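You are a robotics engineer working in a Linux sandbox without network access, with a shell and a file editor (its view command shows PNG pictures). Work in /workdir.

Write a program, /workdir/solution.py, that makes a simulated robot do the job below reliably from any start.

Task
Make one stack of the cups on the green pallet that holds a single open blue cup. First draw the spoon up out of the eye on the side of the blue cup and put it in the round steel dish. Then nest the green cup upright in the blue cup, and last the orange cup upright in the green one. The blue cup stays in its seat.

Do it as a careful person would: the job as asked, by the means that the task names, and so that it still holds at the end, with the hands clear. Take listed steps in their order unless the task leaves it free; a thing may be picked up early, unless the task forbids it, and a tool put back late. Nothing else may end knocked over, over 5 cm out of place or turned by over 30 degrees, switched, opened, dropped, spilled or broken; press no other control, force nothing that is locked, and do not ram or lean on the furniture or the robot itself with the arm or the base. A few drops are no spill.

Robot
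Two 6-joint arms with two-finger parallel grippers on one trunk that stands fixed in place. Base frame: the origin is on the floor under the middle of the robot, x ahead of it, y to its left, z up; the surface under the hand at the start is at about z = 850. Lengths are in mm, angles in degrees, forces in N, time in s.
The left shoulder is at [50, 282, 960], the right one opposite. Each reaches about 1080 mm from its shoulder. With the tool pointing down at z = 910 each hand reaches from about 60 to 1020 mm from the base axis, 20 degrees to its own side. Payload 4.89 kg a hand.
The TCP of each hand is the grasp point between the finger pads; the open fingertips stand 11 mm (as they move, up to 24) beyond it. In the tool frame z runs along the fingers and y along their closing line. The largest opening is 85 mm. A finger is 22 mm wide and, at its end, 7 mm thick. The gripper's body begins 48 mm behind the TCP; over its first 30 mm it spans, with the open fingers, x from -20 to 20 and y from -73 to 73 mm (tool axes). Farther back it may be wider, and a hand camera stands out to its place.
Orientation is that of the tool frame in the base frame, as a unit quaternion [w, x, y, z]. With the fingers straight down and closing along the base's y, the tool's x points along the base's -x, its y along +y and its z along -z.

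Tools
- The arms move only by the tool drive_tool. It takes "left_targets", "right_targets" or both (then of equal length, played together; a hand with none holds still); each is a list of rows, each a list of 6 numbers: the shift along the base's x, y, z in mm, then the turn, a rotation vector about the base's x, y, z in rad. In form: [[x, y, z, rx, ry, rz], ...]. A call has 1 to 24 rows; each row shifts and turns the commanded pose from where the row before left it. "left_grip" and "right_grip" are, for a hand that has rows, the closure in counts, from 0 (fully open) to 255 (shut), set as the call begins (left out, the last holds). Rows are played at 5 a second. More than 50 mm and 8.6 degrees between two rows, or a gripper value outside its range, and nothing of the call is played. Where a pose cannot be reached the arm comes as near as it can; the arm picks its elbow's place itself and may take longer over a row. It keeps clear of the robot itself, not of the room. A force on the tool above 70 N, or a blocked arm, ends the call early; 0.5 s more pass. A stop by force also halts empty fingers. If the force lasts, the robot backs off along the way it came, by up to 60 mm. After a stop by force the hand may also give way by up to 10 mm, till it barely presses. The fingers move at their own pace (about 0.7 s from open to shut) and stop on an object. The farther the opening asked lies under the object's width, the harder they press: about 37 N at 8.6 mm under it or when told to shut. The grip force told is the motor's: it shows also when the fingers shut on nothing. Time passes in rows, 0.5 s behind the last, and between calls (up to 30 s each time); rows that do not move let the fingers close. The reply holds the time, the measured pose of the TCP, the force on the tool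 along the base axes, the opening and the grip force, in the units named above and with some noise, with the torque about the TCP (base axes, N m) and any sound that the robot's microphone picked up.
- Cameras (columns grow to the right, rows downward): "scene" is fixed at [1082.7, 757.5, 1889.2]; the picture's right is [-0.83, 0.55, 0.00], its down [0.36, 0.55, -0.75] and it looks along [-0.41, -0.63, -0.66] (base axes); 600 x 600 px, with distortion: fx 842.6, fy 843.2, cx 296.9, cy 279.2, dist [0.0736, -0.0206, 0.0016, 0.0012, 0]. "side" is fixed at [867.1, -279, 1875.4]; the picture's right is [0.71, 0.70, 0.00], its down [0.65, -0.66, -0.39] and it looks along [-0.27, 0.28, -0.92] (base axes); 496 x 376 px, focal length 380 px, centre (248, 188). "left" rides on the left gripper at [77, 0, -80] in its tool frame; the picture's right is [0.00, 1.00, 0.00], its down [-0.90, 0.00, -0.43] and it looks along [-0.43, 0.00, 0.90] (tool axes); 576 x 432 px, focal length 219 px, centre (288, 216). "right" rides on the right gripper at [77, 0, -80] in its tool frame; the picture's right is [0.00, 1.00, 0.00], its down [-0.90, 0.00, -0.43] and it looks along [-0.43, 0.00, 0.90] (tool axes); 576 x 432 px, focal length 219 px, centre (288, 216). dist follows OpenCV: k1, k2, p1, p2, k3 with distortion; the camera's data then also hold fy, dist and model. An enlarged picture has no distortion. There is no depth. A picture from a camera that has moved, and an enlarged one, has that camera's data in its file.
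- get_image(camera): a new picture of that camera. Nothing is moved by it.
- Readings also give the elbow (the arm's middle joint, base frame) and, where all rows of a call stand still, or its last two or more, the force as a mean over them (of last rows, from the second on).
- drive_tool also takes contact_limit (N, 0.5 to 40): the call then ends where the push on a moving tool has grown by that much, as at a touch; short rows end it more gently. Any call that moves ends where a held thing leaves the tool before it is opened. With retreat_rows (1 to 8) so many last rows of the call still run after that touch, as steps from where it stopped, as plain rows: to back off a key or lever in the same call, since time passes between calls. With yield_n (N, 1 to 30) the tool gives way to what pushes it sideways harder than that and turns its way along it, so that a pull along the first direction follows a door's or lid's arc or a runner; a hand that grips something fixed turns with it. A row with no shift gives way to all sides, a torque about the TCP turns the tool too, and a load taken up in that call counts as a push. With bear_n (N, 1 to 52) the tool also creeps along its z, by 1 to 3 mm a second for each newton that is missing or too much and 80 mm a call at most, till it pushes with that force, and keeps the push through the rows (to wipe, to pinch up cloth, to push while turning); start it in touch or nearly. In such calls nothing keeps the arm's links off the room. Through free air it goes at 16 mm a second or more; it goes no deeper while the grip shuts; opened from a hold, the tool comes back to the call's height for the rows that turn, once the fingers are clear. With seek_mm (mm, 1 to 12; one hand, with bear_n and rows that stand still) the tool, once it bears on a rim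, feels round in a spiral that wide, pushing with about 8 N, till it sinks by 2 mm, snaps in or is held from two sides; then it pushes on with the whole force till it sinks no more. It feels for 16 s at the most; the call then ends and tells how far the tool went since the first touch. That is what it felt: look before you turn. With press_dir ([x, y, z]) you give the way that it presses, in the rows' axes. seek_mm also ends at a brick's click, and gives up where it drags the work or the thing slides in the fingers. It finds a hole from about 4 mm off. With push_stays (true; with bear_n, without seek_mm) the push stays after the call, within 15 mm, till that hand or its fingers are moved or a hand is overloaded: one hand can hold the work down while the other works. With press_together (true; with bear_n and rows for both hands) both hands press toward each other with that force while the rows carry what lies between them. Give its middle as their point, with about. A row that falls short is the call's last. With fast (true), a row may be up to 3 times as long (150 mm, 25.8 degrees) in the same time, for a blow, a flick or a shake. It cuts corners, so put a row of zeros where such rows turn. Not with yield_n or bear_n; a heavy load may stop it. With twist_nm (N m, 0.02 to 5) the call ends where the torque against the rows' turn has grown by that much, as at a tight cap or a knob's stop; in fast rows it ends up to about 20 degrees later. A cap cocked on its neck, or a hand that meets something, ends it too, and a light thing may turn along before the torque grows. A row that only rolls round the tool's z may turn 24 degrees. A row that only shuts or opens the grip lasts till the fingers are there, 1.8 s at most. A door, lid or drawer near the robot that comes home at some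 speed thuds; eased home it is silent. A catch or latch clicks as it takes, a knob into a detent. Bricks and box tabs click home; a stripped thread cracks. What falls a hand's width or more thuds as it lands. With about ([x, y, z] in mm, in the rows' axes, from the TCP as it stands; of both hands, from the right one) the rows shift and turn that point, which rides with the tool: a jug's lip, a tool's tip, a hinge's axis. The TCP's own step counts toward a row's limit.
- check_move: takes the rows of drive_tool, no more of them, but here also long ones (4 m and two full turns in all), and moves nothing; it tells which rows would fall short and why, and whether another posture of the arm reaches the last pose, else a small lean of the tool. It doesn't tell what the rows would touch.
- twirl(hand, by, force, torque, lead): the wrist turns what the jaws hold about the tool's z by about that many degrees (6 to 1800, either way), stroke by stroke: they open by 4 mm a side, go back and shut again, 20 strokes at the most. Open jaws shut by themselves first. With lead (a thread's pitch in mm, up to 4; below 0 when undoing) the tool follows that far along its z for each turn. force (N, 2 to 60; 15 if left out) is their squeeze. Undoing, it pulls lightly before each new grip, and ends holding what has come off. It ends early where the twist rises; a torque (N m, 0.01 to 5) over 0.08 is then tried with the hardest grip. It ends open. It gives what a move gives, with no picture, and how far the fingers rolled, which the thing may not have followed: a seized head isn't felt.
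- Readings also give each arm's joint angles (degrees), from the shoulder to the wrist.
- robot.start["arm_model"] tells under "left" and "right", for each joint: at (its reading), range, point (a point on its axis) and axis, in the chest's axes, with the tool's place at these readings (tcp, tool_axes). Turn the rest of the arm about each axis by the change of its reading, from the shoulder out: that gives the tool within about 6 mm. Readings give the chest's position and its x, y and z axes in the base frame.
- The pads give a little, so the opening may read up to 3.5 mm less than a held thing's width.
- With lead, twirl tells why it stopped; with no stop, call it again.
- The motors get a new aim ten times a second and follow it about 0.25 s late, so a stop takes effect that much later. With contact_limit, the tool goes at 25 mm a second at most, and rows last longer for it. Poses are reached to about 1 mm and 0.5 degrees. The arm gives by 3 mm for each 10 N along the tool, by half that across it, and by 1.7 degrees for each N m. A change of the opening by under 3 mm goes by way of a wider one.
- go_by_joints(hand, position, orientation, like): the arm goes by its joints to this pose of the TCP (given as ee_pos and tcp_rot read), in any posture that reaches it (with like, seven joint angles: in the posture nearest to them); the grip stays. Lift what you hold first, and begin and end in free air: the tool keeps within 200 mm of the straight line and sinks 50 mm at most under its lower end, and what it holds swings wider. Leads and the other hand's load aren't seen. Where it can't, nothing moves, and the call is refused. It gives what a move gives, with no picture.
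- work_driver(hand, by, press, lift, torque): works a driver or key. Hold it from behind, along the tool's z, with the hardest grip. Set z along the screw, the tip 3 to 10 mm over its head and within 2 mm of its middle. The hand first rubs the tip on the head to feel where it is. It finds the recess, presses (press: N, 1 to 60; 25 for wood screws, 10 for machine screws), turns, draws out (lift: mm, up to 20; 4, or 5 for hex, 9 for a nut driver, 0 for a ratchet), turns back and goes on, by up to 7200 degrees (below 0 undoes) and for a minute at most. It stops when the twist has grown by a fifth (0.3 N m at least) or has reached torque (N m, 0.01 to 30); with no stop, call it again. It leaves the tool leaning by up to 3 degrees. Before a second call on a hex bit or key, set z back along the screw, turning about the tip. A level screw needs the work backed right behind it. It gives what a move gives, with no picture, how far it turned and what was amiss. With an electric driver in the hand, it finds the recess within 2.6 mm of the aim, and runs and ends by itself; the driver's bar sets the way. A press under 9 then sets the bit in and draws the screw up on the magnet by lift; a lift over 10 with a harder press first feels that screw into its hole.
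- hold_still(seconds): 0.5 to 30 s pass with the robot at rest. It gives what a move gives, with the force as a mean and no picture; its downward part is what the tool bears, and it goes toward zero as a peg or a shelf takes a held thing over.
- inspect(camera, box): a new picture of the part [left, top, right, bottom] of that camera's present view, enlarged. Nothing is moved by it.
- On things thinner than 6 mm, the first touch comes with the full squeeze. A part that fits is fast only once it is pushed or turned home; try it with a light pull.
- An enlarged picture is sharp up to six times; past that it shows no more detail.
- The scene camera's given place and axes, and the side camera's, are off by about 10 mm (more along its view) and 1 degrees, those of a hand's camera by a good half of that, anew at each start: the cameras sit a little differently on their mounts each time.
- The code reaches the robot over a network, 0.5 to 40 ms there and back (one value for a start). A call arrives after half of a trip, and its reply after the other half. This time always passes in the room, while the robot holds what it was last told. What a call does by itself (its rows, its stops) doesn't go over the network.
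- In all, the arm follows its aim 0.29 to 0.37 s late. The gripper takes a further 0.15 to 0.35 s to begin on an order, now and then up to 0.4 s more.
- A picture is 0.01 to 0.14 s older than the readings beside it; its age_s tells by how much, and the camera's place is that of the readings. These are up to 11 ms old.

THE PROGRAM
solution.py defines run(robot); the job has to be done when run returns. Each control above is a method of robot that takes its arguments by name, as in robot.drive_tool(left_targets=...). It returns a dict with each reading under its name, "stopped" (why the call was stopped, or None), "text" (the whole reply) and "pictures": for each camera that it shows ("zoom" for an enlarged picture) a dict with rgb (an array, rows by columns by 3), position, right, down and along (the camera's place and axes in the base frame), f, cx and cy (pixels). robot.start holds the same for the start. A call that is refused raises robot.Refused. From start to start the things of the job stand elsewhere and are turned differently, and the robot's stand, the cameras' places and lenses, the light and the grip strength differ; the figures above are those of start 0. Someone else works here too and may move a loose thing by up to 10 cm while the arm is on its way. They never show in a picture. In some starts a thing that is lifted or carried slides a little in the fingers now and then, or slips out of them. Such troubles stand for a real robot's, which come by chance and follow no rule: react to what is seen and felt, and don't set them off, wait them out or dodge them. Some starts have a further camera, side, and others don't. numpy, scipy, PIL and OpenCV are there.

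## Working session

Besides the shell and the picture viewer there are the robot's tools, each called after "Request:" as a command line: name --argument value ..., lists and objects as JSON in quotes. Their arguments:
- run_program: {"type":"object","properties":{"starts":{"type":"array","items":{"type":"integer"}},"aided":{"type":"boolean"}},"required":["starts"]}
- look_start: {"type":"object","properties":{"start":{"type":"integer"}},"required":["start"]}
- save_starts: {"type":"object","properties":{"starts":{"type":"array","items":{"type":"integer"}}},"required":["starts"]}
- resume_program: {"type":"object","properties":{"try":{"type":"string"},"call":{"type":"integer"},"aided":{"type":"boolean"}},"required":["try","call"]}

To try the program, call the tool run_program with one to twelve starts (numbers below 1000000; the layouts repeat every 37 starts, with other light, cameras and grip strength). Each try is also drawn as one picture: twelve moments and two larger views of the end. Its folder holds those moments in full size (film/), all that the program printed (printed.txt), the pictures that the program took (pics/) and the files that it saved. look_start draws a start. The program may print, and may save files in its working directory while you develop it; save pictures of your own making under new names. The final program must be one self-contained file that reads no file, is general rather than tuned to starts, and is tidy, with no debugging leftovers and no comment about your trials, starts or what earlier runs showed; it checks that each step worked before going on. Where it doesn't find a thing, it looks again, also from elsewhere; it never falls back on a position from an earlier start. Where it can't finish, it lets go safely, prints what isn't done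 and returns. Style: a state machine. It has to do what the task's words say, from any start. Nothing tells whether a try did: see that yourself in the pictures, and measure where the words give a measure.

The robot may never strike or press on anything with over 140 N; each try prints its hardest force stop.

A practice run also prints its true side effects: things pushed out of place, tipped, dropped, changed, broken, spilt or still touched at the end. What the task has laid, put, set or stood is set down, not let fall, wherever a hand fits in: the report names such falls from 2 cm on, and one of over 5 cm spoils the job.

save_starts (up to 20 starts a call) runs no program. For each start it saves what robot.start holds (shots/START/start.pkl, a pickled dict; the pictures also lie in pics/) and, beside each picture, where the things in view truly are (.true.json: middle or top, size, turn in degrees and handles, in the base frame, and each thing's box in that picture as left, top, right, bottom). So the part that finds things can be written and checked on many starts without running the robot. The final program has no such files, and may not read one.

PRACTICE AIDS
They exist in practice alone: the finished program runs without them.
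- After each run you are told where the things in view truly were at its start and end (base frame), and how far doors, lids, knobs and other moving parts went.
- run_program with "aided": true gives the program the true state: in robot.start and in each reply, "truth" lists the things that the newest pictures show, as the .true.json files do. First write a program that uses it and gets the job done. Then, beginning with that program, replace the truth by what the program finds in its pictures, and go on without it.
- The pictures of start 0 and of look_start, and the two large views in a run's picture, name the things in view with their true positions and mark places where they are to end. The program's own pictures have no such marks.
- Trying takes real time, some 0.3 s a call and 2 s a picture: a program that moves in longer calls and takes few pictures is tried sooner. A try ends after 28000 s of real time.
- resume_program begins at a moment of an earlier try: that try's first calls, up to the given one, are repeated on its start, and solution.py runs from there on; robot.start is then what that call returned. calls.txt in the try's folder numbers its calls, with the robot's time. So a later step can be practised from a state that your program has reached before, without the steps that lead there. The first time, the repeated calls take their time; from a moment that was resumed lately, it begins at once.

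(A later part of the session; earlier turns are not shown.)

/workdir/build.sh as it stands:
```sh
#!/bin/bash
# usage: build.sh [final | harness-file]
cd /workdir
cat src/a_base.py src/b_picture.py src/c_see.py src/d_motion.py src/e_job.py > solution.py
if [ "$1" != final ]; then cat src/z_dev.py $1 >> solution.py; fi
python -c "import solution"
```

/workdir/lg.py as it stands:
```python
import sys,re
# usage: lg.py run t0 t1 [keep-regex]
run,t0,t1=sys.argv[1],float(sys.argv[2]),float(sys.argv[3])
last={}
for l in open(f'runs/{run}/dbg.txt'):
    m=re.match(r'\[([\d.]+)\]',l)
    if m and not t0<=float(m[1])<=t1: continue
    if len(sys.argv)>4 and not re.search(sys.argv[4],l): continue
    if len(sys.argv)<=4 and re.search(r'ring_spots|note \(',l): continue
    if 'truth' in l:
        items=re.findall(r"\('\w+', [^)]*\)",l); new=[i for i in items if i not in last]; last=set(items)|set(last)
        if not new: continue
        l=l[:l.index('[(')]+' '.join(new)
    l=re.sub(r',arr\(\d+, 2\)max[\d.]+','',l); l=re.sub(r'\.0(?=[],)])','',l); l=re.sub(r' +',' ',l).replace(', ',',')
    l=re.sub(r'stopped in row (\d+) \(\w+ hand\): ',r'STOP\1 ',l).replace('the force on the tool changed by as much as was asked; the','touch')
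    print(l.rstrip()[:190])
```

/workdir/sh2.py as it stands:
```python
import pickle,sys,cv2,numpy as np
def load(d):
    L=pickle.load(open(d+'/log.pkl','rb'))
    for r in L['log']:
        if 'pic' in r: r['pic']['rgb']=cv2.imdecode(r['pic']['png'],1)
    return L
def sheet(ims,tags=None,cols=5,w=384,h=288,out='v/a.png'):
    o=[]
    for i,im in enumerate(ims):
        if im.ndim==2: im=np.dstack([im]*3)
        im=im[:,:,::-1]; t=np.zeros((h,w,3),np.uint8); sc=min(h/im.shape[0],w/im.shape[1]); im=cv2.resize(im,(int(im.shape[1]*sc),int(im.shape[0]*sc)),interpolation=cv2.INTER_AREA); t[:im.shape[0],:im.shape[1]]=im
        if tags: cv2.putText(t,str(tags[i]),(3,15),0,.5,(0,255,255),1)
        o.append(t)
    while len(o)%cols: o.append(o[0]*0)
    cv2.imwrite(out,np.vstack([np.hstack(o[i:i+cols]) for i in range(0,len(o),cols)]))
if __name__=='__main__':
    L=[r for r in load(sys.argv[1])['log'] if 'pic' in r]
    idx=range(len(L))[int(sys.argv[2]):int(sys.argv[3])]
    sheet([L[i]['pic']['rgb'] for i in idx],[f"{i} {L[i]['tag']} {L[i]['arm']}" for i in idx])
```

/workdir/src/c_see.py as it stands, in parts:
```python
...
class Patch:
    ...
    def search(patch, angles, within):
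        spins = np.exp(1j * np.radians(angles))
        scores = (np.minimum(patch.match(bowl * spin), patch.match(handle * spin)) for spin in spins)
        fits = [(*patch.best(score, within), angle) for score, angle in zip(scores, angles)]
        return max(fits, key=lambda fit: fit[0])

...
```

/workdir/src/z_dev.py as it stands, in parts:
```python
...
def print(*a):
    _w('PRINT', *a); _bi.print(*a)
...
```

```bash
cd /workdir && for s in 23 29 60 66; do echo == $s; python lg.py 036_start$s 0 400 | sed -n '/STATE find_spoon/,/STATE check_stack/p' | grep -E "STATE|truth|go|plan" | awk '/STATE draw/{f=1} f||/truth/' | cut -c1-170 | head -16; done
```

```text
== 23
[29] truth 6 ('cof',[894,119,942],-24,90) ('ste',[600,-125,871],142,0) ('cup',[465,46,898],-90,0) ('cup',[902,158,925],-100,0) ('cup',[542,423,898],-3,0)
[51.5] STATE draw_spoon
[54.9] go left [540,-153,1080] n 12 err [0.5,-1.1,0.2] post [722,3,107] w 85.2 0.0
[63.7] go left [868,95,1019] n 37 err [-2.8,0.3,-2.7] post [723,23,-100] w 44.4 0.1
[63.7] plan 153 of 10 open 44 <<run_path>.HeldSpoon object at 0x7f7500
[66.3] go left [890,110,983] n 10 err [-0.2,-0.1,0.9] post [731,23,-99] w 44.4 0.0
[68.3] go left [890,110,984] n 1 err [-0.3,-0.4,0.3] post [731,23,-99] w 31.2 24.7
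[71.8] go left [887,94,1071] n 14 err [0.4,2.4,-1.6] post [759,24,-100] w 30.5 23.9
[71.8] STATE lay_spoon
[76.3] go left [626,-99,982] n 16 err [0,-0.3,2.1] post [654,4,-98] w 30.5 24.0
[76.3] plan 19 of 15 open 45 45
[76.3] truth 14 ('cof',[606,-121,953],48,142) ('cup',[904,156,925],-93,0)
[81.2] go left [626,-99,889] n 21 err [-0.3,-0.8,1.2] post [631,3,-97] w 29.2 20.7 STOP21 touch
[83.1] go left [625,-100,890] n 1 err [0,-0.1,0] post [631,3,-97] w 42.0 0.1
[85.3] go left [634,-73,943] n 8 err [-0.4,-0.3,-0.4] post [637,2,-95] w 42.0 0.0
[87.3] go left [617,-65,1080] n 6 err [-0.7,-0.9,1.2] post [704,2,-102] w 85.2 0.0
== 29
[25] truth 6 ('cof',[894,123,942],-24,90) ('ste',[706,-199,871],-179,0) ('cup',[452,19,898],-6,0) ('cup',[902,162,925],-100,0) ('cup',[720,216,898],-127,0)
[55] STATE draw_spoon
[58] go right [715,-143,1080] n 11 err [0,1.1,-0.1] post [725,-5,-59] w 85.4 0.0
[60.8] go right [870,90,1014] n 10 err [-2.5,0.1,0.2] post [728,40,-64] w 44.4 0.0
[60.8] plan 100 of 10 open 44 <<run_path>.HeldSpoon object at 0x7f542c
[63.6] go right [891,113,982] n 11 err [2.6,0.3,-0.2] post [753,40,-63] w 44.4 0.0
[64.6] go right [891,113,982] n 2 err [0.4,-0.4,-0.4] post [751,41,-63] w 44.4 0.1
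[66.6] go right [891,113,982] n 1 err [0.1,-0.2,0.5] post [751,41,-63] w 30.1 8.8
[70] go right [888,97,1070] n 14 err [-0.1,-0.2,-0.3] post [761,40,-64] w 30.1 8.5
[70] STATE lay_spoon
[75.1] go right [722,-167,982] n 15 err [-0.2,1,0.2] post [698,-11,-67] w 30.1 8.3
[75.1] plan 20 of 23 open 45 60
[75.1] truth 14 ('cof',[712,-195,954],72,153) ('cup',[907,162,925],-84,0)
[79.8] go right [722,-167,889] n 20 err [-0.2,-2.3,1] post [668,-11,-67] w 29.5 8.2
[80.8] go right [722,-167,889] n 2 err [0.3,-0.2,1.1] post [670,-11,-67] w 29.5 8.4 STOP2 touch
[82.7] go right [722,-167,890] n 1 err [0,0,0] post [670,-11,-67] w 41.7 0.1
== 60
[29.8] truth 6 ('cof',[894,119,942],-24,90) ('ste',[600,-125,871],142,0) ('cup',[465,46,898],-90,0) ('cup',[902,158,925],-100,0) ('cup',[542,422,898],-3,0)
[52.6] STATE draw_spoon
[55.9] go left [540,-157,1080] n 12 err [-1.5,-1.1,0.6] post [724,3,107] w 85.3 0.0
[64.9] go left [868,94,1018] n 37 err [0.5,3.2,-1.8] post [726,23,-101] w 44.3 0.2
[64.9] plan 154 of 10 open 44 <<run_path>.HeldSpoon object at 0x7f9fde
[67.6] go left [890,110,982] n 10 err [-1.2,-3.2,-0.9] post [730,24,-99] w 44.3 0.0
[68.7] go left [890,110,982] n 2 err [-0.4,0,-0] post [729,24,-99] w 44.3 0.0
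[70.8] go left [890,110,982] n 1 err [0.1,-0.1,0.3] post [730,24,-99] w 29.9 14.5
[74.3] go left [887,93,1071] n 14 err [1.3,0,1.6] post [763,23,-100] w 29.9 14.2
[74.3] STATE lay_spoon
[78.8] go left [624,-100,982] n 16 err [-0.3,-0.2,-1.3] post [653,4,-97] w 29.9 14.7
[78.8] plan 19 of 15 open 45 45
[78.8] truth 14 ('cof',[608,-123,950],55,146) ('cup',[903,158,925],-85,0)
[84.3] go left [624,-100,889] n 20 err [0.5,0.7,1.4] post [628,4,-97] w 29.2 11.2
[85.4] go left [624,-100,889] n 2 err [0.1,0.5,1.3] post [628,4,-98] w 29.2 11.1
[87.3] go left [624,-99,890] n 1 err [0,-0.6,-1.1] post [628,4,-98] w 42.1 0.1
== 66
[25.9] truth 6 ('cof',[894,123,942],-24,90) ('ste',[706,-199,871],-179,0) ('cup',[452,19,898],-6,0) ('cup',[902,162,925],-100,0) ('cup',[720,216,898],-127,0)
[57.2] STATE draw_spoon
[60.4] go right [719,-139,1080] n 11 err [0.4,-0.7,0.3] post [731,-5,-60] w 84.9 0.1
[63.2] go right [870,90,1015] n 10 err [-0.2,1.1,0.4] post [728,40,-63] w 44.3 0.0
[63.2] plan 99 of 10 open 44 <<run_path>.HeldSpoon object at 0x7f5b5b
[65.9] go right [891,112,982] n 10 err [1.7,0.2,-0.6] post [753,40,-63] w 44.3 0.0
[66.9] go right [891,112,982] n 2 err [-0.1,-0.2,0.2] post [751,41,-63] w 44.3 0.0
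[69] go right [891,112,982] n 1 err [-0.3,-0.1,0.1] post [750,41,-63] w 30.4 13.2
[72.4] go right [888,96,1071] n 14 err [-0.2,0.2,-0.1] post [762,40,-64] w 30.4 13.1
[72.4] STATE lay_spoon
[77.5] go right [723,-167,982] n 15 err [-1.7,0.6,0.5] post [696,-10,-67] w 29.5 11.4
[77.5] plan 20 of 23 open 45 60
[77.5] truth 14 ('cof',[713,-196,954],74,158) ('cup',[902,162,925],-85,0)
[82.4] go right [723,-167,889] n 20 err [0.9,0.3,1] post [672,-11,-67] w 29.3 9.7 STOP20 touch
[84.2] go right [724,-167,890] n 1 err [0,0,0] post [672,-11,-67] w 42.3 0.0
[86.2] go right [725,-139,943] n 7 err [0.7,-0.6,-0.2] post [702,-12,-65] w 42.3 0.1
```

```bash
cd /workdir && ./build.sh
```

```text
(no output)
```

Request:
run_program --starts '[98,99,135,136,97,103,242,243,244,248,249,250]' --aided true

```text
start 98: the program ran to its end; ended at 348 s after 263 calls; force stops 0; side effects: spoon was dropped, not set down; coffee spoon was let fall 7 cm into its place; picture: runs/037_start98/film.png
truly, at the start (base frame, mm): coffee spoon middle [894.0, -72.0, 942.0], turned -24.0 degrees; steel parts dish middle [856.0, -311.0, 871.0], turned 104.0 degrees; cup middle [636.0, -132.0, 898.0], turned -51.0 degrees; cup middle [902.0, -33.0, 925.0], turned -100.0 degrees; cup middle [824.0, 210.0, 898.0], turned -162.0 degrees
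truly, at the end (base frame, mm): coffee spoon middle [846.0, -311.0, 867.0], turned 105.0 degrees; steel parts dish middle [856.0, -311.0, 871.0], turned 104.0 degrees; cup middle [909.0, -29.0, 949.0], turned -49.0 degrees; cup middle [903.0, -31.0, 925.0], turned -96.0 degrees; cup middle [895.0, -24.0, 974.0], turned -171.0 degrees
truly, parts that move: rail carriage slides from 0 (shut) to 300 (open) mm: 0 at the start, 0 to 0 on the way, 0 at the end; red emergency stop slides from 0 (shut) to 8 (open) mm: 0 at the start, 0 to 0 on the way, 0 at the end
lay_spoon: the load has slipped out of the fingers
pinch_cup: the orange cup is not as it was seen
nest_cup: the cup does not go down into the stack
nest_cup: the load has slipped out of the fingers
Done: the spoon is in the dish and the cups are stacked.

start 99: the program ran to its end; ended at 175 s after 123 calls; force stops 0; side effects: none; picture: runs/037_start99/film.png
truly, at the start (base frame, mm): coffee spoon middle [894.0, -59.0, 942.0], turned -24.0 degrees; steel parts dish middle [811.0, -196.0, 871.0], turned -82.0 degrees; cup middle [480.0, -104.0, 898.0], turned 133.0 degrees; cup middle [902.0, -20.0, 925.0], turned -100.0 degrees; cup middle [679.0, 120.0, 898.0], turned -59.0 degrees; puzzle tray middle [670.0, 420.0, 856.0], turned -88.0 degrees
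truly, at the end (base frame, mm): coffee spoon middle [811.0, -196.0, 867.0], turned 107.0 degrees; steel parts dish middle [811.0, -196.0, 871.0], turned -82.0 degrees; cup middle [901.0, -5.0, 950.0], turned 114.0 degrees; cup middle [902.0, -21.0, 925.0], turned -102.0 degrees; cup middle [907.0, -20.0, 974.0], turned -66.0 degrees
Done: the spoon is in the dish and the cups are stacked.

start 135: the program ran to its end; ended at 225 s after 157 calls; force stops 0; side effects: none; picture: runs/037_start135/film.png
truly, at the start (base frame, mm): coffee spoon middle [894.0, -72.0, 942.0], turned -24.0 degrees; steel parts dish middle [856.0, -311.0, 871.0], turned 104.0 degrees; cup middle [636.0, -132.0, 898.0], turned -51.0 degrees; cup middle [902.0, -33.0, 925.0], turned -100.0 degrees; cup middle [824.0, 210.0, 898.0], turned -162.0 degrees
truly, at the end (base frame, mm): coffee spoon middle [857.0, -313.0, 867.0], turned 105.0 degrees; steel parts dish middle [856.0, -311.0, 871.0], turned 104.0 degrees; cup middle [911.0, -29.0, 949.0], turned -54.0 degrees; cup middle [905.0, -30.0, 925.0], turned -99.0 degrees; cup middle [898.0, -20.0, 972.0], turned 171.0 degrees
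truly, parts that move: red emergency stop slides from 0 (shut) to 8 (open) mm: 0 at the start, 0 to 0 on the way, 0 at the end; rail carriage slides from 0 (shut) to 300 (open) mm: 0 at the start, 0 to 0 on the way, 0 at the end; main switch turns from 0 (shut) to 90 (open) degrees: 90 at the start, 90 to 90 on the way, 90 at the end; blue print button slides from 0 (shut) to 3 (open) mm: -0 at the start, -0 to -0 on the way, -0 at the end; lid stopper turns from 0 (shut) to 80 (open) degrees: 0 at the start, 0 to 0 on the way, 0 at the end
pinch_cup: the orange cup is not as it was seen
Done: the spoon is in the dish and the cups are stacked.

start 136: the program ran to its end; ended at 175 s after 121 calls; force stops 0; side effects: none; picture: runs/037_start136/film.png
truly, at the start (base frame, mm): coffee spoon middle [894.0, -59.0, 942.0], turned -24.0 degrees; steel parts dish middle [811.0, -196.0, 871.0], turned -82.0 degrees; cup middle [480.0, -104.0, 898.0], turned 133.0 degrees; cup middle [902.0, -20.0, 925.0], turned -100.0 degrees; cup middle [679.0, 120.0, 898.0], turned -59.0 degrees
truly, at the end (base frame, mm): coffee spoon middle [811.0, -195.0, 867.0], turned 106.0 degrees; steel parts dish middle [811.0, -196.0, 871.0], turned -82.0 degrees; cup middle [901.0, -3.0, 950.0], turned 114.0 degrees; cup middle [902.0, -19.0, 925.0], turned -102.0 degrees; cup middle [906.0, -18.0, 976.0], turned -76.0 degrees
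Done: the spoon is in the dish and the cups are stacked.

start 97: the program ran to its end; ended at 178 s after 123 calls; force stops 0; side effects: none; picture: runs/037_start97/film.png
truly, at the start (base frame, mm): coffee spoon middle [894.0, 119.0, 942.0], turned -24.0 degrees; steel parts dish middle [600.0, -125.0, 871.0], turned 142.0 degrees; cup middle [465.0, 46.0, 898.0], turned -90.0 degrees; cup middle [902.0, 158.0, 925.0], turned -100.0 degrees; cup middle [542.0, 422.0, 898.0], turned -3.0 degrees
truly, at the end (base frame, mm): coffee spoon middle [605.0, -125.0, 867.0], turned 78.0 degrees; steel parts dish middle [600.0, -125.0, 871.0], turned 142.0 degrees; cup middle [905.0, 159.0, 949.0], turned -70.0 degrees; cup middle [902.0, 159.0, 925.0], turned -91.0 degrees; cup middle [909.0, 163.0, 973.0], turned -32.0 degrees
truly, parts that move: rail carriage slides from 0 (shut) to 300 (open) mm: 0 at the start, 0 to 0 on the way, 0 at the end; lid stopper turns from 0 (shut) to 80 (open) degrees: 0 at the start, 0 to 0 on the way, 0 at the end; lid stopper turns from 0 (shut) to 80 (open) degrees: 0 at the start, 0 to 0 on the way, 0 at the end; lid stopper turns from 0 (shut) to 80 (open) degrees: 0 at the start, 0 to 0 on the way, 0 at the end
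Done: the spoon is in the dish and the cups are stacked.

start 103: the program ran to its end; ended at 201 s after 139 calls; force stops 0; side effects: none; picture: runs/037_start103/film.png
truly, at the start (base frame, mm): coffee spoon middle [894.0, 123.0, 942.0], turned -24.0 degrees; steel parts dish middle [706.0, -199.0, 871.0], turned -179.0 degrees; cup middle [452.0, 19.0, 898.0], turned -6.0 degrees; cup middle [902.0, 162.0, 925.0], turned -100.0 degrees; cup middle [720.0, 216.0, 898.0], turned -127.0 degrees; puzzle tray middle [670.0, 420.0, 856.0], turned -88.0 degrees
truly, at the end (base frame, mm): coffee spoon middle [707.0, -199.0, 867.0], turned 65.0 degrees; steel parts dish middle [706.0, -199.0, 871.0], turned -179.0 degrees; cup middle [911.0, 173.0, 949.0], turned 17.0 degrees; cup middle [902.0, 162.0, 925.0], turned -97.0 degrees; cup middle [897.0, 164.0, 974.0], turned -128.0 degrees
truly, parts that move: rail carriage slides from 0 (shut) to 300 (open) mm: 0 at the start, 0 to 0 on the way, 0 at the end
Done: the spoon is in the dish and the cups are stacked.

start 242: the program ran to its end; ended at 194 s after 139 calls; force stops 0; side effects: none; picture: runs/037_start242/film.png
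truly, at the start (base frame, mm): coffee spoon middle [794.0, 34.0, 942.0], turned -24.0 degrees; steel parts dish middle [628.0, -149.0, 871.0], turned 101.0 degrees; cup middle [526.0, 19.0, 898.0], turned -111.0 degrees; cup middle [802.0, 73.0, 925.0], turned -100.0 degrees; cup middle [531.0, 225.0, 898.0], turned -23.0 degrees; puzzle tray middle [570.0, 470.0, 856.0], turned -88.0 degrees
truly, at the end (base frame, mm): coffee spoon middle [624.0, -150.0, 867.0], turned 92.0 degrees; steel parts dish middle [628.0, -149.0, 871.0], turned 102.0 degrees; cup middle [800.0, 76.0, 949.0], turned -120.0 degrees; cup middle [802.0, 75.0, 925.0], turned -101.0 degrees; cup middle [810.0, 78.0, 974.0], turned -39.0 degrees; cup pallet middle [600.0, -605.0, 875.0], turned -90.0 degrees
Done: the spoon is in the dish and the cups are stacked.

start 243: the program ran to its end; ended at 208 s after 154 calls; force stops 0; side effects: none; picture: runs/037_start243/film.png
truly, at the start (base frame, mm): coffee spoon middle [778.0, -7.0, 942.0], turned -24.0 degrees; steel parts dish middle [439.0, -308.0, 871.0], turned -144.0 degrees; cup middle [381.0, 16.0, 898.0], turned -90.0 degrees; cup middle [786.0, 32.0, 925.0], turned -100.0 degrees; cup middle [609.0, 216.0, 898.0], turned 39.0 degrees; puzzle tray middle [620.0, 370.0, 856.0], turned -88.0 degrees
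truly, at the end (base frame, mm): coffee spoon middle [433.0, -309.0, 867.0], turned 90.0 degrees; steel parts dish middle [439.0, -308.0, 871.0], turned -144.0 degrees; cup middle [786.0, 33.0, 950.0], turned -91.0 degrees; cup middle [785.0, 33.0, 925.0], turned -100.0 degrees; cup middle [794.0, 45.0, 974.0], turned 25.0 degrees; lid stopper middle [528.0, 685.0, 872.0], turned to 0.0 degrees (shut 0.0, open 80.0); cup lid middle [519.0, 704.0, 860.0], turned 110.0 degrees
truly, parts that move: lid stopper turns from 0 (shut) to 80 (open) degrees: 0 at the start, 0 to 0 on the way, 0 at the end
pinch_cup: the green cup is not as it was seen
Done: the spoon is in the dish and the cups are stacked.

start 244: the program ran to its end; ended at 202 s after 139 calls; force stops 0; side effects: none; picture: runs/037_start244/film.png
truly, at the start (base frame, mm): coffee spoon middle [803.0, 43.0, 942.0], turned -24.0 degrees; steel parts dish middle [546.0, -412.0, 871.0], turned 45.0 degrees; cup middle [598.0, -39.0, 898.0], turned -12.0 degrees; cup middle [811.0, 82.0, 925.0], turned -100.0 degrees; cup middle [458.0, 157.0, 898.0], turned 79.0 degrees
truly, at the end (base frame, mm): coffee spoon middle [546.0, -413.0, 867.0], turned 71.0 degrees; steel parts dish middle [546.0, -412.0, 871.0], turned 45.0 degrees; cup middle [819.0, 90.0, 949.0], turned -11.0 degrees; cup middle [810.0, 83.0, 925.0], turned -101.0 degrees; cup middle [813.0, 99.0, 972.0], turned 78.0 degrees
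Done: the spoon is in the dish and the cups are stacked.

start 248: the program ran to its end; ended at 212 s after 155 calls; force stops 0; side effects: none; picture: runs/037_start248/film.png
truly, at the start (base frame, mm): coffee spoon middle [688.0, 93.0, 942.0], turned -24.0 degrees; steel parts dish middle [528.0, -194.0, 871.0], turned 156.0 degrees; cup middle [507.0, 74.0, 898.0], turned -87.0 degrees; cup middle [696.0, 132.0, 925.0], turned -100.0 degrees; cup middle [459.0, 452.0, 898.0], turned -58.0 degrees
truly, at the end (base frame, mm): coffee spoon middle [526.0, -195.0, 867.0], turned 92.0 degrees; steel parts dish middle [528.0, -194.0, 871.0], turned 156.0 degrees; cup middle [696.0, 130.0, 950.0], turned -88.0 degrees; cup middle [694.0, 131.0, 925.0], turned -103.0 degrees; cup middle [690.0, 133.0, 974.0], turned -138.0 degrees
truly, parts that move: lid stopper turns from 0 (shut) to 80 (open) degrees: 0 at the start, 0 to 0 on the way, 0 at the end; red emergency stop slides from 0 (shut) to 8 (open) mm: 0 at the start, 0 to 0 on the way, 0 at the end
pinch_cup: the green cup is not as it was seen
Done: the spoon is in the dish and the cups are stacked.

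start 249: the program ran to its end; ended at 179 s after 139 calls; force stops 0; side effects: none; picture: runs/037_start249/film.png
truly, at the start (base frame, mm): coffee spoon middle [794.0, -32.0, 942.0], turned -24.0 degrees; steel parts dish middle [501.0, -231.0, 871.0], turned -12.0 degrees; cup middle [544.0, -20.0, 898.0], turned 25.0 degrees; cup middle [802.0, 7.0, 925.0], turned -100.0 degrees; cup middle [473.0, 128.0, 898.0], turned 123.0 degrees
truly, at the end (base frame, mm): coffee spoon middle [499.0, -234.0, 867.0], turned 91.0 degrees; steel parts dish middle [501.0, -231.0, 871.0], turned -12.0 degrees; cup middle [811.0, 20.0, 949.0], turned 18.0 degrees; cup middle [801.0, 9.0, 925.0], turned -99.0 degrees; cup middle [800.0, 25.0, 973.0], turned 107.0 degrees; cup pallet middle [600.0, -605.0, 875.0], turned -90.0 degrees
pinch_cup: the orange cup is not as it was seen
Done: the spoon is in the dish and the cups are stacked.

start 250: the program ran to its end; ended at 317 s after 231 calls; force stops 0; side effects: none; picture: runs/037_start250/film.png
truly, at the start (base frame, mm): coffee spoon middle [794.0, -165.0, 942.0], turned -24.0 degrees; steel parts dish middle [598.0, -485.0, 871.0], turned -35.0 degrees; cup middle [776.0, -325.0, 898.0], turned 22.0 degrees; cup middle [802.0, -126.0, 925.0], turned -100.0 degrees; cup middle [495.0, 213.0, 898.0], turned -179.0 degrees
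truly, at the end (base frame, mm): coffee spoon middle [597.0, -489.0, 867.0], turned 76.0 degrees; steel parts dish middle [598.0, -485.0, 871.0], turned -35.0 degrees; cup middle [808.0, -112.0, 949.0], turned 36.0 degrees; cup middle [800.0, -125.0, 925.0], turned -99.0 degrees; cup middle [803.0, -125.0, 972.0], turned -77.0 degrees
truly, parts that move: lid stopper turns from 0 (shut) to 80 (open) degrees: 0 at the start, 0 to 0 on the way, 0 at the end
nest_cup: the load has slipped out of the fingers
set_down: the load has slipped out of the fingers
Done: the spoon is in the dish and the cups are stacked.
```

```bash
cd /workdir && python lg.py 037_start98 50 120 'STATE|truth|go|plan|PRINT|find_lying'; grep -n "" runs/037_start98/calls.txt | sed -n 38,62p | cut -c1-220
```

```text
[50.4] go right [939,-129,1063] n 28 err [-0.4,-1.4,-0.4] post [739,29,-39] w 85.0 0.2
[50.4] truth 12 ('cof',[894,-72,942],-24,90) ('ste',[856,-311,871],104,0) ('cup',[636,-132,898],-51,0) ('cup',[902,-33,925],-100,0) ('cup',[824,210,898],-162,0)
[50.4] STATE draw_spoon
[55] go right [818,-259,1080] n 19 err [-0.6,-0.6,-0.6] post [740,4,-115] w 85.0 0.2
[58.6] go right [881,-108,1020] n 14 err [1,-0.5,-1.4] post [714,19,-74] w 44.1 0.0
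[58.6] plan 42 of 15 open 44 <<run_path>.HeldSpoon object at 0x7f15d3
[61.2] go right [892,-84,983] n 10 err [0.6,-0.3,1.5] post [718,20,-72] w 44.1 0.0
[62.2] go right [892,-84,983] n 2 err [0.8,-0.4,-0.4] post [720,20,-72] w 44.1 0.0
[64.1] go right [893,-84,983] n 1 err [-0.1,0,0.1] post [720,20,-72] w 29.1 12.1
[67.5] go right [889,-100,1072] n 14 err [-0.7,1.7,-1.3] post [738,20,-73] w 29.1 12.8
[67.5] STATE lay_spoon
[71.7] go right [847,-278,982] n 15 err [-1.7,0.9,1] post [703,9,-108] w 27.5 8.3
[71.7] plan 24 of 14 open 45 105
[71.7] truth 14 ('cof',[853,-307,953],106,146)
[73.5] go right [847,-278,889] n 20 err [0.1,0.1,71.9] post [698,9,-109] w 24.4 0.1 STOP6 the held thing left the tool; the commanded pose is now the
[73.5] PRINT lay_spoon: the load has slipped out of the fingers
[73.5] STATE recover
[74.9] go right [847,-278,961] n 1 err [0.1,-0.1,-0.1] post [698,9,-109] w 42.2 0.0
[76.7] go right [837,-256,1005] n 6 err [0.3,-1.6,0] post [710,8,-107] w 42.2 0.1
[76.7] STATE survey
[83.2] go right [437,-235,1248] n 26 err [-0.1,1.2,3.2] post [534,20,33] w 85.1 0.1
[86.8] go right [462,-368,1273] n 15 err [-1.7,1.5,-1.3] post [570,-10,-106] w 85.1 0.1
[90.7] go right [340,-560,1240] n 16 err [1,0.4,-2.7] post [551,-0,-52] w 85.1 0.0
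[93.5] go left [437,235,1248] n 11 err [0.3,0.6,3] post [533,20,-33] w 85.2 0.1
[97.2] go left [462,368,1273] n 15 err [1.4,-0.9,-1.6] post [570,-10,107] w 85.2 0.0
[97.2] STATE find_spoon
[101.8] go left [340,560,1240] n 16 err [-2.3,1.1,1.2] post [555,-0,53] w 85.2 0.0
[106.4] go right [822,-255,1080] n 19 err [-2,-1.3,-3] post [742,4,-116] w 85.1 0.0
[106.4] truth 21 ('cof',[846,-311,867],105,13)
[106.4] find_lying_spoon (pic22,[854.6,-311.2,868.4]) -> (0.84,[845,-310.4,868.4],105)
[106.4] STATE check_stack
[109.6] go right [819,-1,1086] n 9 err [1.3,0.6,5.2] post [733,26,-114] w 85.1 0.1
[109.6] STATE find_cup
[113.6] go right [627,-211,1080] n 15 err [0.2,1.8,-2.8] post [558,-4,-97] w 85.1 0.1
[117] go right [523,-12,1011] n 13 err [-1.4,-3.6,2.5] post [604,-6,-20] w 85.1 0.1
[117] STATE pinch_cup
[119.4] go right [674,-82,1053] n 7 err [3.8,0.8,-2] post [724,-9,-25] w 85.1 0.1
38:38 49.0 s drive_tool
39:39 50.4 s drive_tool
40:40 50.4 s inspect
41:41 50.6 s check_move
42:42 55.0 s drive_tool
43:43 55.0 s inspect
44:44 55.2 s check_move
45:45 58.6 s drive_tool
46:46 61.2 s drive_tool
47:47 62.2 s drive_tool
48:48 64.1 s drive_tool
49:49 67.5 s drive_tool
50:50 67.5 s check_move
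51:51 71.7 s drive_tool
52:52 71.8 s inspect
53:53 73.5 s drive_tool
54:54 74.9 s drive_tool
55:55 76.7 s drive_tool
56:56 76.7 s check_move
57:57 82.2 s drive_tool
58:58 83.2 s drive_tool
59:59 83.2 s get_image
60:60 83.2 s check_move
61:61 86.8 s drive_tool
62:62 86.8 s get_image
```

View /workdir/runs/037_start98/film.png

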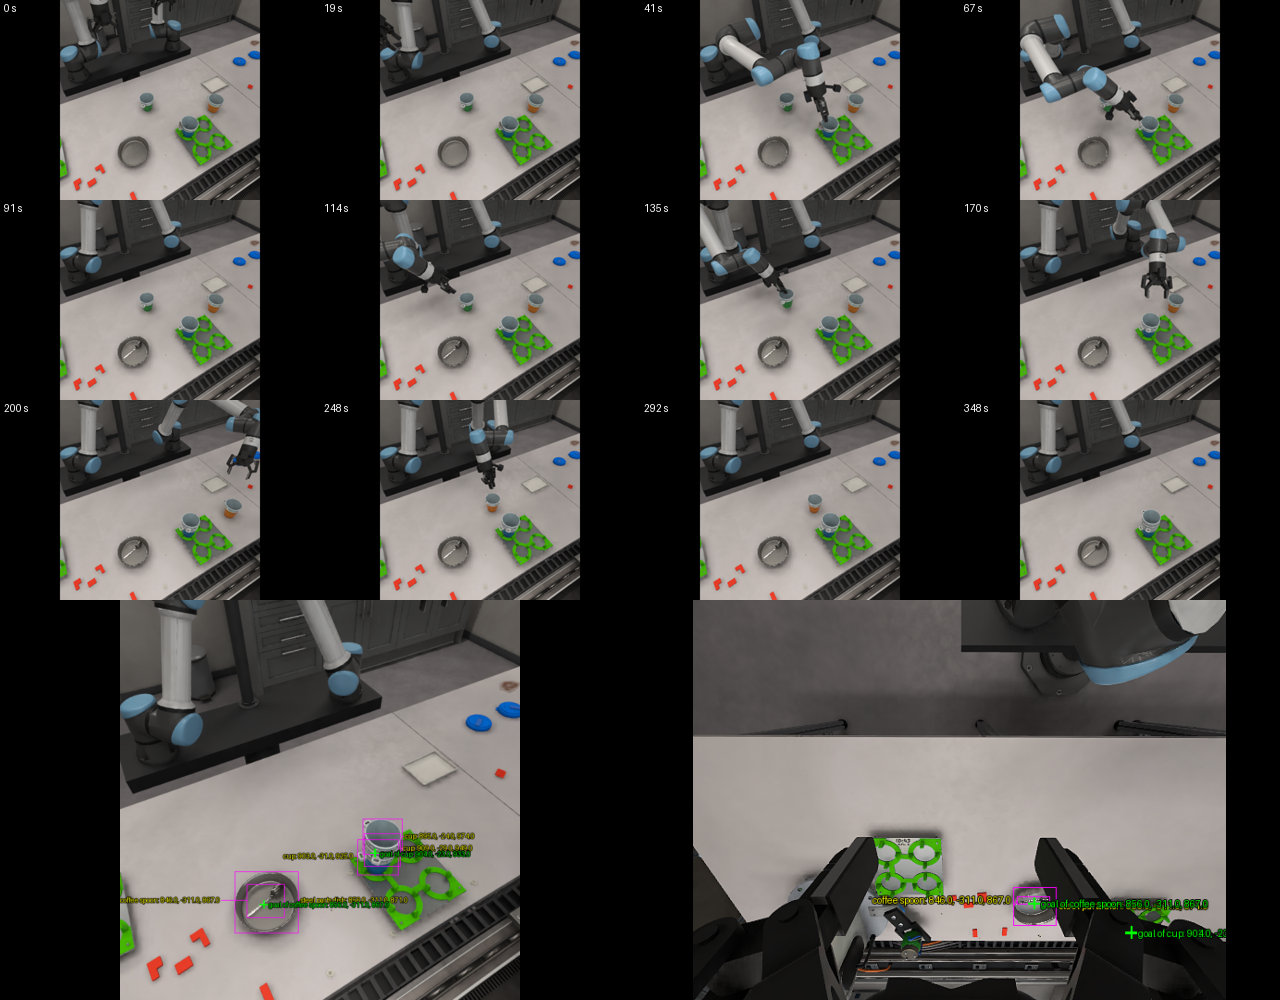

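```bash
cd /workdir && cat > t23.py <<'EOF'
import glob,re
for f in sorted(glob.glob('runs/0[1-9]*/dbg.txt')):
    st=None;seq=[];out=[]
    for l in open(f):
        m=re.search(r'STATE (\w+)',l)
        if m:
            if st=='lay_spoon' and seq: out.append(seq); seq=[]
            st=m[1]
            if st in('draw_spoon','fetch_spoon'): seq=[st[0]]
        m=re.search(r' w ([\d.]+) ([\d.]+) ?(.*)',l)
        if m and st in('draw_spoon','lay_spoon','fetch_spoon') and float(m[1])<36: seq.append(f"{m[1]}/{float(m[2]):.0f}"+('*' if 'left the tool' in m[3] else ''))
        if 'slipped' in l and st in('draw_spoon','lay_spoon','fetch_spoon'): seq.append('SLIP')
    if seq: out.append(seq)
    for s in out: print(f[5:-8],' '.join(s))
EOF
python t23.py > spoons.txt; wc -l spoons.txt; grep -c SLIP spoons.txt; grep -E "^0(2[5-9]|3)" spoons.txt | cut -c1-110; echo; grep SLIP spoons.txt | cut -c1-110
```

```text
170 spoons.txt
33
025_start10 d 28.7/9 28.7/8 28.0/7 35.0/0 25.1/0 SLIP
025_start11 d 29.1/7 29.1/8 25.3/0* SLIP
025_start11 f 28.9/6 28.9/6 28.9/6 28.9/6 28.9/6
025_start14 d 29.3/7 29.3/7 29.3/7 24.4/0 SLIP
025_start14 f 29.8/8 29.8/8 29.8/8 29.8/8
025_start18 d 29.2/13 29.2/12 29.2/13 25.4/0 SLIP
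025_start18 f 29.6/13 29.6/12 29.6/12 29.6/12 24.9/0* SLIP
025_start19 d 29.2/12 29.2/13 29.2/13 25.2/0 SLIP
025_start19 f 29.7/14 29.7/14 29.7/15 29.7/15
025_start40 d 29.2/12 29.2/12 28.6/11 35.8/0 24.3/0 SLIP
025_start40 f 29.1/9 29.1/9 29.1/12 28.6/11 28.6/11
026_start127 d 28.8/9 28.8/9 28.8/9 29.3/10
026_start128 d 29.0/10 29.0/11 29.0/11 25.0/0* SLIP
026_start129 d 29.0/13 29.0/12 28.5/11 28.5/10 28.5/10
026_start130 d 28.9/9 28.9/9 28.9/8 28.9/9
026_start74 d 29.2/16 29.2/16 29.2/16 29.2/16
026_start75 d 29.3/8 29.3/9 29.3/9 29.3/9
026_start76 d 28.5/14 28.5/14 28.1/12 28.7/12 28.7/12
026_start77 d 29.1/11 29.1/11 29.1/12 29.1/12
026_start78 d 29.5/18 29.5/17 29.5/17 29.5/17
026_start79 d 28.7/10 28.7/10 29.1/11 29.1/10
026_start92 d 29.0/12 29.0/11 29.0/12 29.0/12
026_start93 d 29.0/12 29.0/11 29.0/12 29.0/12
027_start78 d 29.5/18 29.5/17 29.5/17 29.5/17
027_start80 d 29.2/13 29.2/13 29.2/13 29.2/13
027_start81 d 29.3/13 29.3/13 28.7/14 29.4/13 29.4/14
027_start82 d 29.2/16 29.2/15 29.2/16 29.2/15
027_start83 d 29.1/20 29.1/20 29.1/20 29.1/20
027_start84 d 29.1/12 29.1/12 29.1/11 29.1/11 29.1/11
027_start85 d 29.3/19 29.3/19 29.3/19 29.3/19
027_start86 d 29.3/10 29.3/10 29.3/10 29.3/10
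027_start87 d 29.4/12 29.4/12 29.4/12 29.4/12
027_start88 d 29.0/15 29.0/15 29.0/16 28.8/14
027_start89 d 29.2/20 29.2/20 29.2/20 29.2/20
027_start90 d 29.2/11 29.2/11 29.2/11 29.2/11 29.2/12
028_start111 d 29.2/11 29.2/11 29.2/11 29.2/11 29.2/11 29.2/11
028_start112 d 29.1/11 29.1/11 29.1/11 29.1/11
028_start112 f
028_start113 d 29.2/9 29.2/8 29.2/9 29.2/8 29.2/9 29.2/8
028_start114 d 29.3/10 29.3/11 29.3/10 29.3/11 29.3/10 29.3/10
028_start121 d 28.8/12 28.8/12 28.8/12 28.8/12 28.8/12 28.2/11
028_start125 d 28.9/7 28.9/7 28.9/7 28.9/7 28.9/7 28.9/7
029_start111 d 29.3/11 29.3/11 29.3/10 29.3/11 29.3/11 29.3/11 29.3/11
029_start111 f 29.2/11 29.2/11 29.2/11 29.2/11
029_start112 d 29.0/10 29.0/11 29.0/11 29.0/11 29.0/11 29.0/11 29.0/11
029_start112 f
029_start113 d 29.2/9 29.2/9 29.2/9 29.2/9 29.2/9 29.2/9 29.2/11
029_start114 d 28.8/10 28.8/10 28.6/8 28.6/9 28.6/8 28.6/9 28.1/8
029_start114 f 29.3/9 29.3/9 29.3/8 29.3/9 29.3/8
029_start115 d 28.9/16 28.9/16 28.9/17 28.9/17 28.9/16 28.9/16 28.5/14
029_start125 d 29.3/9 29.3/9 29.3/9 29.3/9 29.3/9 29.3/9 29.3/9
030_start148 d 29.4/20 29.4/20 29.4/19 29.4/19
030_start149 d 29.3/13 29.3/13 29.3/13 29.3/13
030_start150 d 29.0/16 29.0/16 29.0/16 29.0/16 29.0/16
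030_start151 d 29.4/9 29.4/8 29.4/8 29.4/9
030_start152 d 29.1/13 29.1/12 29.1/13 29.1/13
030_start153 d 29.3/15 29.3/15 29.3/15 29.3/16
030_start154 d 29.3/7 29.3/6 29.3/7 29.3/7
030_start155 d 29.1/10 29.1/10 29.1/10 29.1/10 29.1/10
030_start156 d 29.4/19 29.4/20 29.4/20 29.4/19
030_start157 d 29.3/16 29.3/16 29.3/16 29.3/16 29.3/16
030_start158 d 28.8/14 28.8/14 28.8/14 29.2/15 29.2/14
030_start159 d 29.5/15 29.5/15 29.5/15 29.5/15
031_start160 d 29.3/10 29.3/9 29.3/9 29.3/10
031_start161 d 29.2/11 29.2/11 29.2/12 29.2/11 29.2/11
031_start162 d 29.2/11 29.2/13 29.2/12 29.2/12
031_start163 d 29.5/14 29.5/14 29.5/14 29.5/14 29.5/14
031_start164 d 29.2/14 29.2/14 29.2/14 29.2/14
031_start165 d 29.3/12 29.3/12 29.3/12 29.3/12
031_start166 d 29.1/10 29.1/11 29.1/11 29.1/11
031_start167 d 29.1/12 29.1/13 29.1/12 29.1/13
033_start185 d 29.1/8 29.1/8 29.1/8 29.1/8
033_start186 d 29.5/14 29.5/13 29.5/14 29.5/13 29.5/14
033_start187 d 29.3/15 29.3/14 29.3/14 29.3/15 29.3/14
033_start188 d 29.5/10 29.5/10 28.1/7 27.3/4 27.3/4
033_start189 d 29.3/13 29.3/12 29.3/13 29.3/13
033_start190 d 28.7/15 28.7/16 28.7/16 29.3/16
033_start191 d 28.9/9 28.9/8 28.3/6 27.5/6 27.5/5
033_start192 d 29.1/12 29.1/12 29.1/12 29.1/12 29.1/12
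033_start193 d 29.4/13 29.4/13 29.4/13 29.4/13 29.4/13
033_start194 d 29.2/9 29.2/9 29.2/9 29.2/9 29.2/9
033_start195 d 29.0/16 29.0/16 29.0/16 29.0/16 29.0/16
033_start196 d 29.1/17 29.1/17 29.1/17 29.1/17 29.1/17
035_start23 d 29.4/15 29.4/14
035_start24 d 29.4/13 29.4/14 29.4/13 29.4/13 29.4/14
035_start25 d 28.6/14 29.2/15 29.2/15 29.2/15 29.2/15
035_start29 d 29.1/7 29.1/6
036_start23 d 31.2/25 30.5/24 30.5/24 29.2/21
036_start24 d 29.4/12 29.4/12 29.4/12 29.4/13
036_start25 d 29.1/18 29.1/18 29.0/17 28.3/11
036_start29 d 30.1/9 30.1/8 30.1/8 29.5/8 29.5/8
036_start60 d 29.9/14 29.9/14 29.9/15 29.2/11 29.2/11
036_start61 d 29.1/15 29.1/15 29.1/16 28.4/13
036_start62 d 29.2/13 29.2/13 29.2/13 28.8/12
036_start66 d 30.4/13 30.4/13 29.5/11 29.3/10
037_start103 d 30.9/14 30.9/14 30.9/14 29.0/11
037_start135 d 29.2/12 29.2/12 29.2/12 29.2/12
037_start136 d 29.2/17 29.2/17 29.2/17 28.8/16
037_start242 d 29.4/12 29.4/12 29.4/12 29.4/12 29.4/12
037_start243 d 28.8/12 28.8/12 28.8/12 29.1/12
037_start244 d 28.8/10 28.8/10 28.8/10 28.8/9
037_start248 d 29.2/11 29.2/11 29.2/11 29.2/11 29.2/11
037_start249 d 29.2/16 29.2/16 29.2/16 29.2/16 29.2/15
037_start250 d 29.0/11 29.0/12 29.0/11 29.0/11 29.0/12
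037_start97 d 30.2/16 30.2/16 30.2/16 29.3/12
037_start98 d 29.1/12 29.1/13 27.5/8 24.4/0* SLIP
037_start99 d 29.4/8 29.4/9 29.4/9 29.4/8 29.4/9

011_start4 d 29.0/18 29.0/17 29.0/17 25.7/0* 25.7/0 25.7/0 SLIP
012_start10 d 29.4/11 29.4/12 29.4/12 25.0/0 SLIP
012_start12 d 29.1/10 29.1/10 29.1/10 25.2/0 SLIP
012_start12 f 24.1/0 24.1/0 24.1/0 7.5/29 7.5/29 0.0/22* SLIP
012_start13 d 28.8/9 28.8/9 28.8/9 25.2/0 SLIP
012_start14 d 29.3/7 29.3/8 29.3/7 24.6/0 SLIP
012_start15 d 29.5/14 29.5/14 29.5/14 25.4/0 SLIP
012_start17 d 29.5/13 29.5/12 29.5/12 25.1/0 SLIP
012_start17 f 23.7/0 23.7/0 23.7/0 4.2/39 3.1/38 3.4/38 3.1/37 3.2/36 2.7/37 2.5/37 0.0/32* 0.0/33 SLIP
012_start6 d 29.2/8 29.2/8 29.2/8 25.7/0 SLIP
012_start8 d 29.2/12 29.2/12 29.2/12 25.2/0 SLIP
014_start15 d 29.3/14 29.3/14 29.3/14 25.4/0 SLIP
014_start17 d 29.0/12 29.0/13 29.0/12 25.2/0 SLIP
014_start6 d 28.9/8 28.9/8 28.9/8 25.6/0 SLIP
014_start8 d 29.0/12 29.0/12 29.0/12 25.0/0 SLIP
018_start43 d 29.0/13 29.0/14 29.0/14 25.6/0* SLIP
019_start10 d 29.2/12 29.2/11 29.2/12 25.1/0 SLIP
019_start12 d 29.3/9 29.3/10 29.3/10 25.2/0 SLIP
019_start12 f 29.4/10 29.4/10 25.7/0* SLIP
019_start13 d 29.2/10 29.2/10 29.2/9 24.9/0 SLIP
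019_start13 f 28.9/11 28.9/10 24.9/0* SLIP
019_start14 d 28.9/6 28.9/7 28.9/6 25.5/0 SLIP
019_start6 d 28.9/8 28.9/8 28.9/8 25.6/0 SLIP
019_start8 d 29.3/12 29.3/12 29.3/12 25.2/0 SLIP
025_start10 d 28.7/9 28.7/8 28.0/7 35.0/0 25.1/0 SLIP
025_start11 d 29.1/7 29.1/8 25.3/0* SLIP
025_start14 d 29.3/7 29.3/7 29.3/7 24.4/0 SLIP
025_start18 d 29.2/13 29.2/12 29.2/13 25.4/0 SLIP
025_start18 f 29.6/13 29.6/12 29.6/12 29.6/12 24.9/0* SLIP
025_start19 d 29.2/12 29.2/13 29.2/13 25.2/0 SLIP
025_start40 d 29.2/12 29.2/12 28.6/11 35.8/0 24.3/0 SLIP
026_start128 d 29.0/10 29.0/11 29.0/11 25.0/0* SLIP
037_start98 d 29.1/12 29.1/13 27.5/8 24.4/0* SLIP
```

```bash
cd /workdir && python lg.py 037_start98 205 330 'STATE|truth|go|plan|PRINT|measure_hold|pinched' | cut -c1-175 | head -70
```

```text
[205.6] go left [903,197,1061] n 16 err [-0.1,3.3,2] post [724,25,116] w 85.3 0.1
[205.6] truth 48 ('cof',[846,-311,867],105,13) ('ste',[856,-311,871],104,0) ('cup',[910,-29,949],-48,0) ('cup',[903,-31,925],-95,0) ('cup',[900,266,898],-163,0)
[208.1] go left [846,269,1003] n 7 err [-0.6,0.5,-2.9] post [650,24,124] w 26.4 0.1
[208.1] plan 103 of 30 open 26 (501.00,-1,30.00)
[210.3] go left [857,277,979] n 7 err [1.3,-0.3,2.1] post [657,23,124] w 26.4 0.0
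[211.4] go left [857,277,979] n 2 err [0,-1,-0.1] post [653,24,125] w 26.4 0.0
[214.1] go left [875,290,943] n 10 err [-0.9,-0.2,-0.7] post [656,24,126] w 26.4 0.0
[216.2] go left [874,290,943] n 1 err [0,-0.1,0.1] post [657,24,125] w 6.8 32.0
[217.6] go left [874,290,971] n 5 err [-0.6,1.6,0.2] post [663,24,125] w 6.8 32.0
[217.6] STATE nest_cup
[221.8] go left [870,11,1104] n 15 err [0.8,-2.2,0.5] post [751,34,134] w 6.4 32.1
[221.8] plan 58 of 6 open 20 (177.29,8)
[221.8] truth 51 ('cup',[892,-21,1062],173,12)
[221.8] find_pinched_cup (pic51,[890.7,-24.8,1110]) -> (0.60,[890.5,-22.6,1109.8],[-0.2,0,0.98])
[221.8] measure_hold () -> 6.44
[224.4] go left [870,9,1106] n 3 err [0.2,1.2,-0] post [762,30,133] w 6.4 31.3
[224.4] plan 72 of 6 open 20 (177.29,8)
[224.4] truth 52 ('cup',[889,-20,1061],173,8)
[224.4] find_pinched_cup (pic52,[890.3,-21.3,1109.5]) -> (0.54,[889.1,-19.8,1108.9],[-0.21,0.05,0.98])
[224.4] measure_hold () -> 6.22
[227.2] go left [874,9,1109] n 4 err [-0.2,-0.4,0.5] post [779,27,139] w 6.4 31.8
[227.2] plan 95 of 4 open 20 (177.29,8)
[227.2] truth 53 ('cup',[887,-21,1062],168,5)
[227.2] find_pinched_cup (pic53,[889.8,-22.9,1110.3]) -> (0.59,[891.1,-24.4,1110.5],[-0.06,-0.04,1])
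[227.2] measure_hold () -> 6.91
[230] go left [870,8,1106] n 4 err [0.1,0.3,-0.3] post [761,31,133] w 6.4 31.7
[230] plan 70 of 6 open 20 (177.29,8)
[230] truth 54 ('cup',[889,-22,1061],173,8)
[230] find_pinched_cup (pic54,[890.2,-22.2,1109.3]) -> (0.57,[890.1,-22.4,1107.5],[-0.19,0.03,0.98])
[230] measure_hold () -> 5.53
[232.4] go left [871,9,1110] n 3 err [0,-0.1,-1.3] post [771,29,136] w 6.1 31.6
[232.4] plan 85 of 5 open 20 (177.29,8)
[232.4] truth 55 ('cup',[887,-20,1062],171,6)
[232.4] find_pinched_cup (pic55,[890.1,-22.6,1108.2]) -> (0.59,[890,-22.4,1110.1],[-0.09,-0.03,1])
[232.4] measure_hold () -> 5.80
[235] go left [870,8,1106] n 3 err [0.1,1.8,-0.1] post [761,31,133] w 6.1 31.9
[235] plan 70 of 6 open 20 (177.29,8)
[235] truth 56 ('cup',[892,-19,1060],174,11)
[235] find_pinched_cup (pic56,[890.2,-20.7,1109.5]) -> (0.61,[890.5,-21,1107.9],[-0.21,-0,0.98])
[235] measure_hold () -> 7.90
[235] PRINT nest_cup: the cup does not go down into the stack
[235] STATE set_down
[241.3] go left [687,30,982] n 11 err [0.4,-2.2,1.5] post [615,17,123] w 6.1 31.1
[241.3] plan 128 of 1171 open 20 [710,0,850.4]
[243.8] go left [687,30,935] n 11 err [0.1,0.8,11.3] post [599,17,123] w 6.1 31.7 STOP10 touch
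[245.6] go left [687,30,947] n 1 err [-0.1,0,0] post [599,17,123] w 20.1 0.1
[248] go left [661,22,1011] n 9 err [-0.4,-0.3,-2.2] post [606,17,121] w 20.1 0.1
[248] STATE find_cup
[250.9] go left [547,-82,1003] n 11 err [-0.6,-1.5,-0.7] post [654,-1,47] w 85.3 0.0
[250.9] truth 58 ('cup',[701,2,898],178,0)
[253.9] go left [652,76,1080] n 11 err [-0.2,1.7,2.1] post [563,15,74] w 85.3 0.1
[253.9] STATE pinch_cup
[258.1] go left [665,-42,1053] n 15 err [-0.1,-0.7,-2.4] post [724,2,105] w 85.3 0.1
[260.7] go left [651,20,1004] n 7 err [2.3,1.5,-0.3] post [581,21,119] w 26.1 0.0
[260.7] plan 99 of 71 open 26 (483.00,-1,30.00)
[262.9] go left [664,25,979] n 7 err [-1.4,-2.1,0.7] post [578,21,119] w 25.6 0.2
[263.9] go left [664,25,979] n 2 err [-0.6,1.2,-0] post [577,22,119] w 25.9 0.1
[266.7] go left [685,32,943] n 10 err [0.6,-0,0.1] post [577,22,121] w 25.9 0.1
[268.8] go left [685,32,943] n 1 err [0,-0.1,0] post [578,22,120] w 7.0 32.1
[270.2] go left [685,32,971] n 5 err [0.5,-1.2,-0.3] post [587,22,120] w 7.0 32.4
[270.2] STATE nest_cup
[272.7] go left [870,11,1104] n 12 err [-109.7,34.6,-19.3] post [650,31,130] w 0.1 26.3 STOP10 the held thing left the tool; the commanded pose is now the
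[272.7] PRINT nest_cup: the load has slipped out of the fingers
[272.7] STATE recover
[275.1] go left [760,45,1085] n 1 err [0.6,0.2,-1.5] post [650,30,130] w 19.9 0.0
[277.1] go left [732,39,1124] n 7 err [0.3,1.6,0.8] post [649,30,129] w 19.9 0.1
[277.1] STATE survey
[284.8] go left [437,235,1248] n 32 err [-0.3,0.9,-3.5] post [527,20,-33] w 85.2 0.0
[288.5] go left [462,368,1273] n 15 err [1.6,-2.2,4.1] post [575,-10,106] w 85.2 0.1
[292.4] go left [340,560,1240] n 16 err [1,0.6,-0.6] post [553,0,52] w 85.2 0.1
```

```bash
cd /workdir && cat > t24.py <<'EOF'
from sh2 import *
ims=[];tags=[]
for run in sys.argv[1:]:
    L=load('runs/'+run)['log']
    for i,r in enumerate(L):
        if r['tag'].startswith('lay_spoon'):
            t=[(x['centre'],x['yaw'],x['tilt']) for x in r['truth'] or [] if 'spoon' in x['name']]
            ims.append(r['pic']['rgb']); tags.append(f'{run} {t}'); break
sheet(ims,tags,cols=3,w=576,h=432)
EOF
python t24.py 037_start98 037_start135 033_start188 033_start191 037_start136 026_start128
```

```text
(no output)
```

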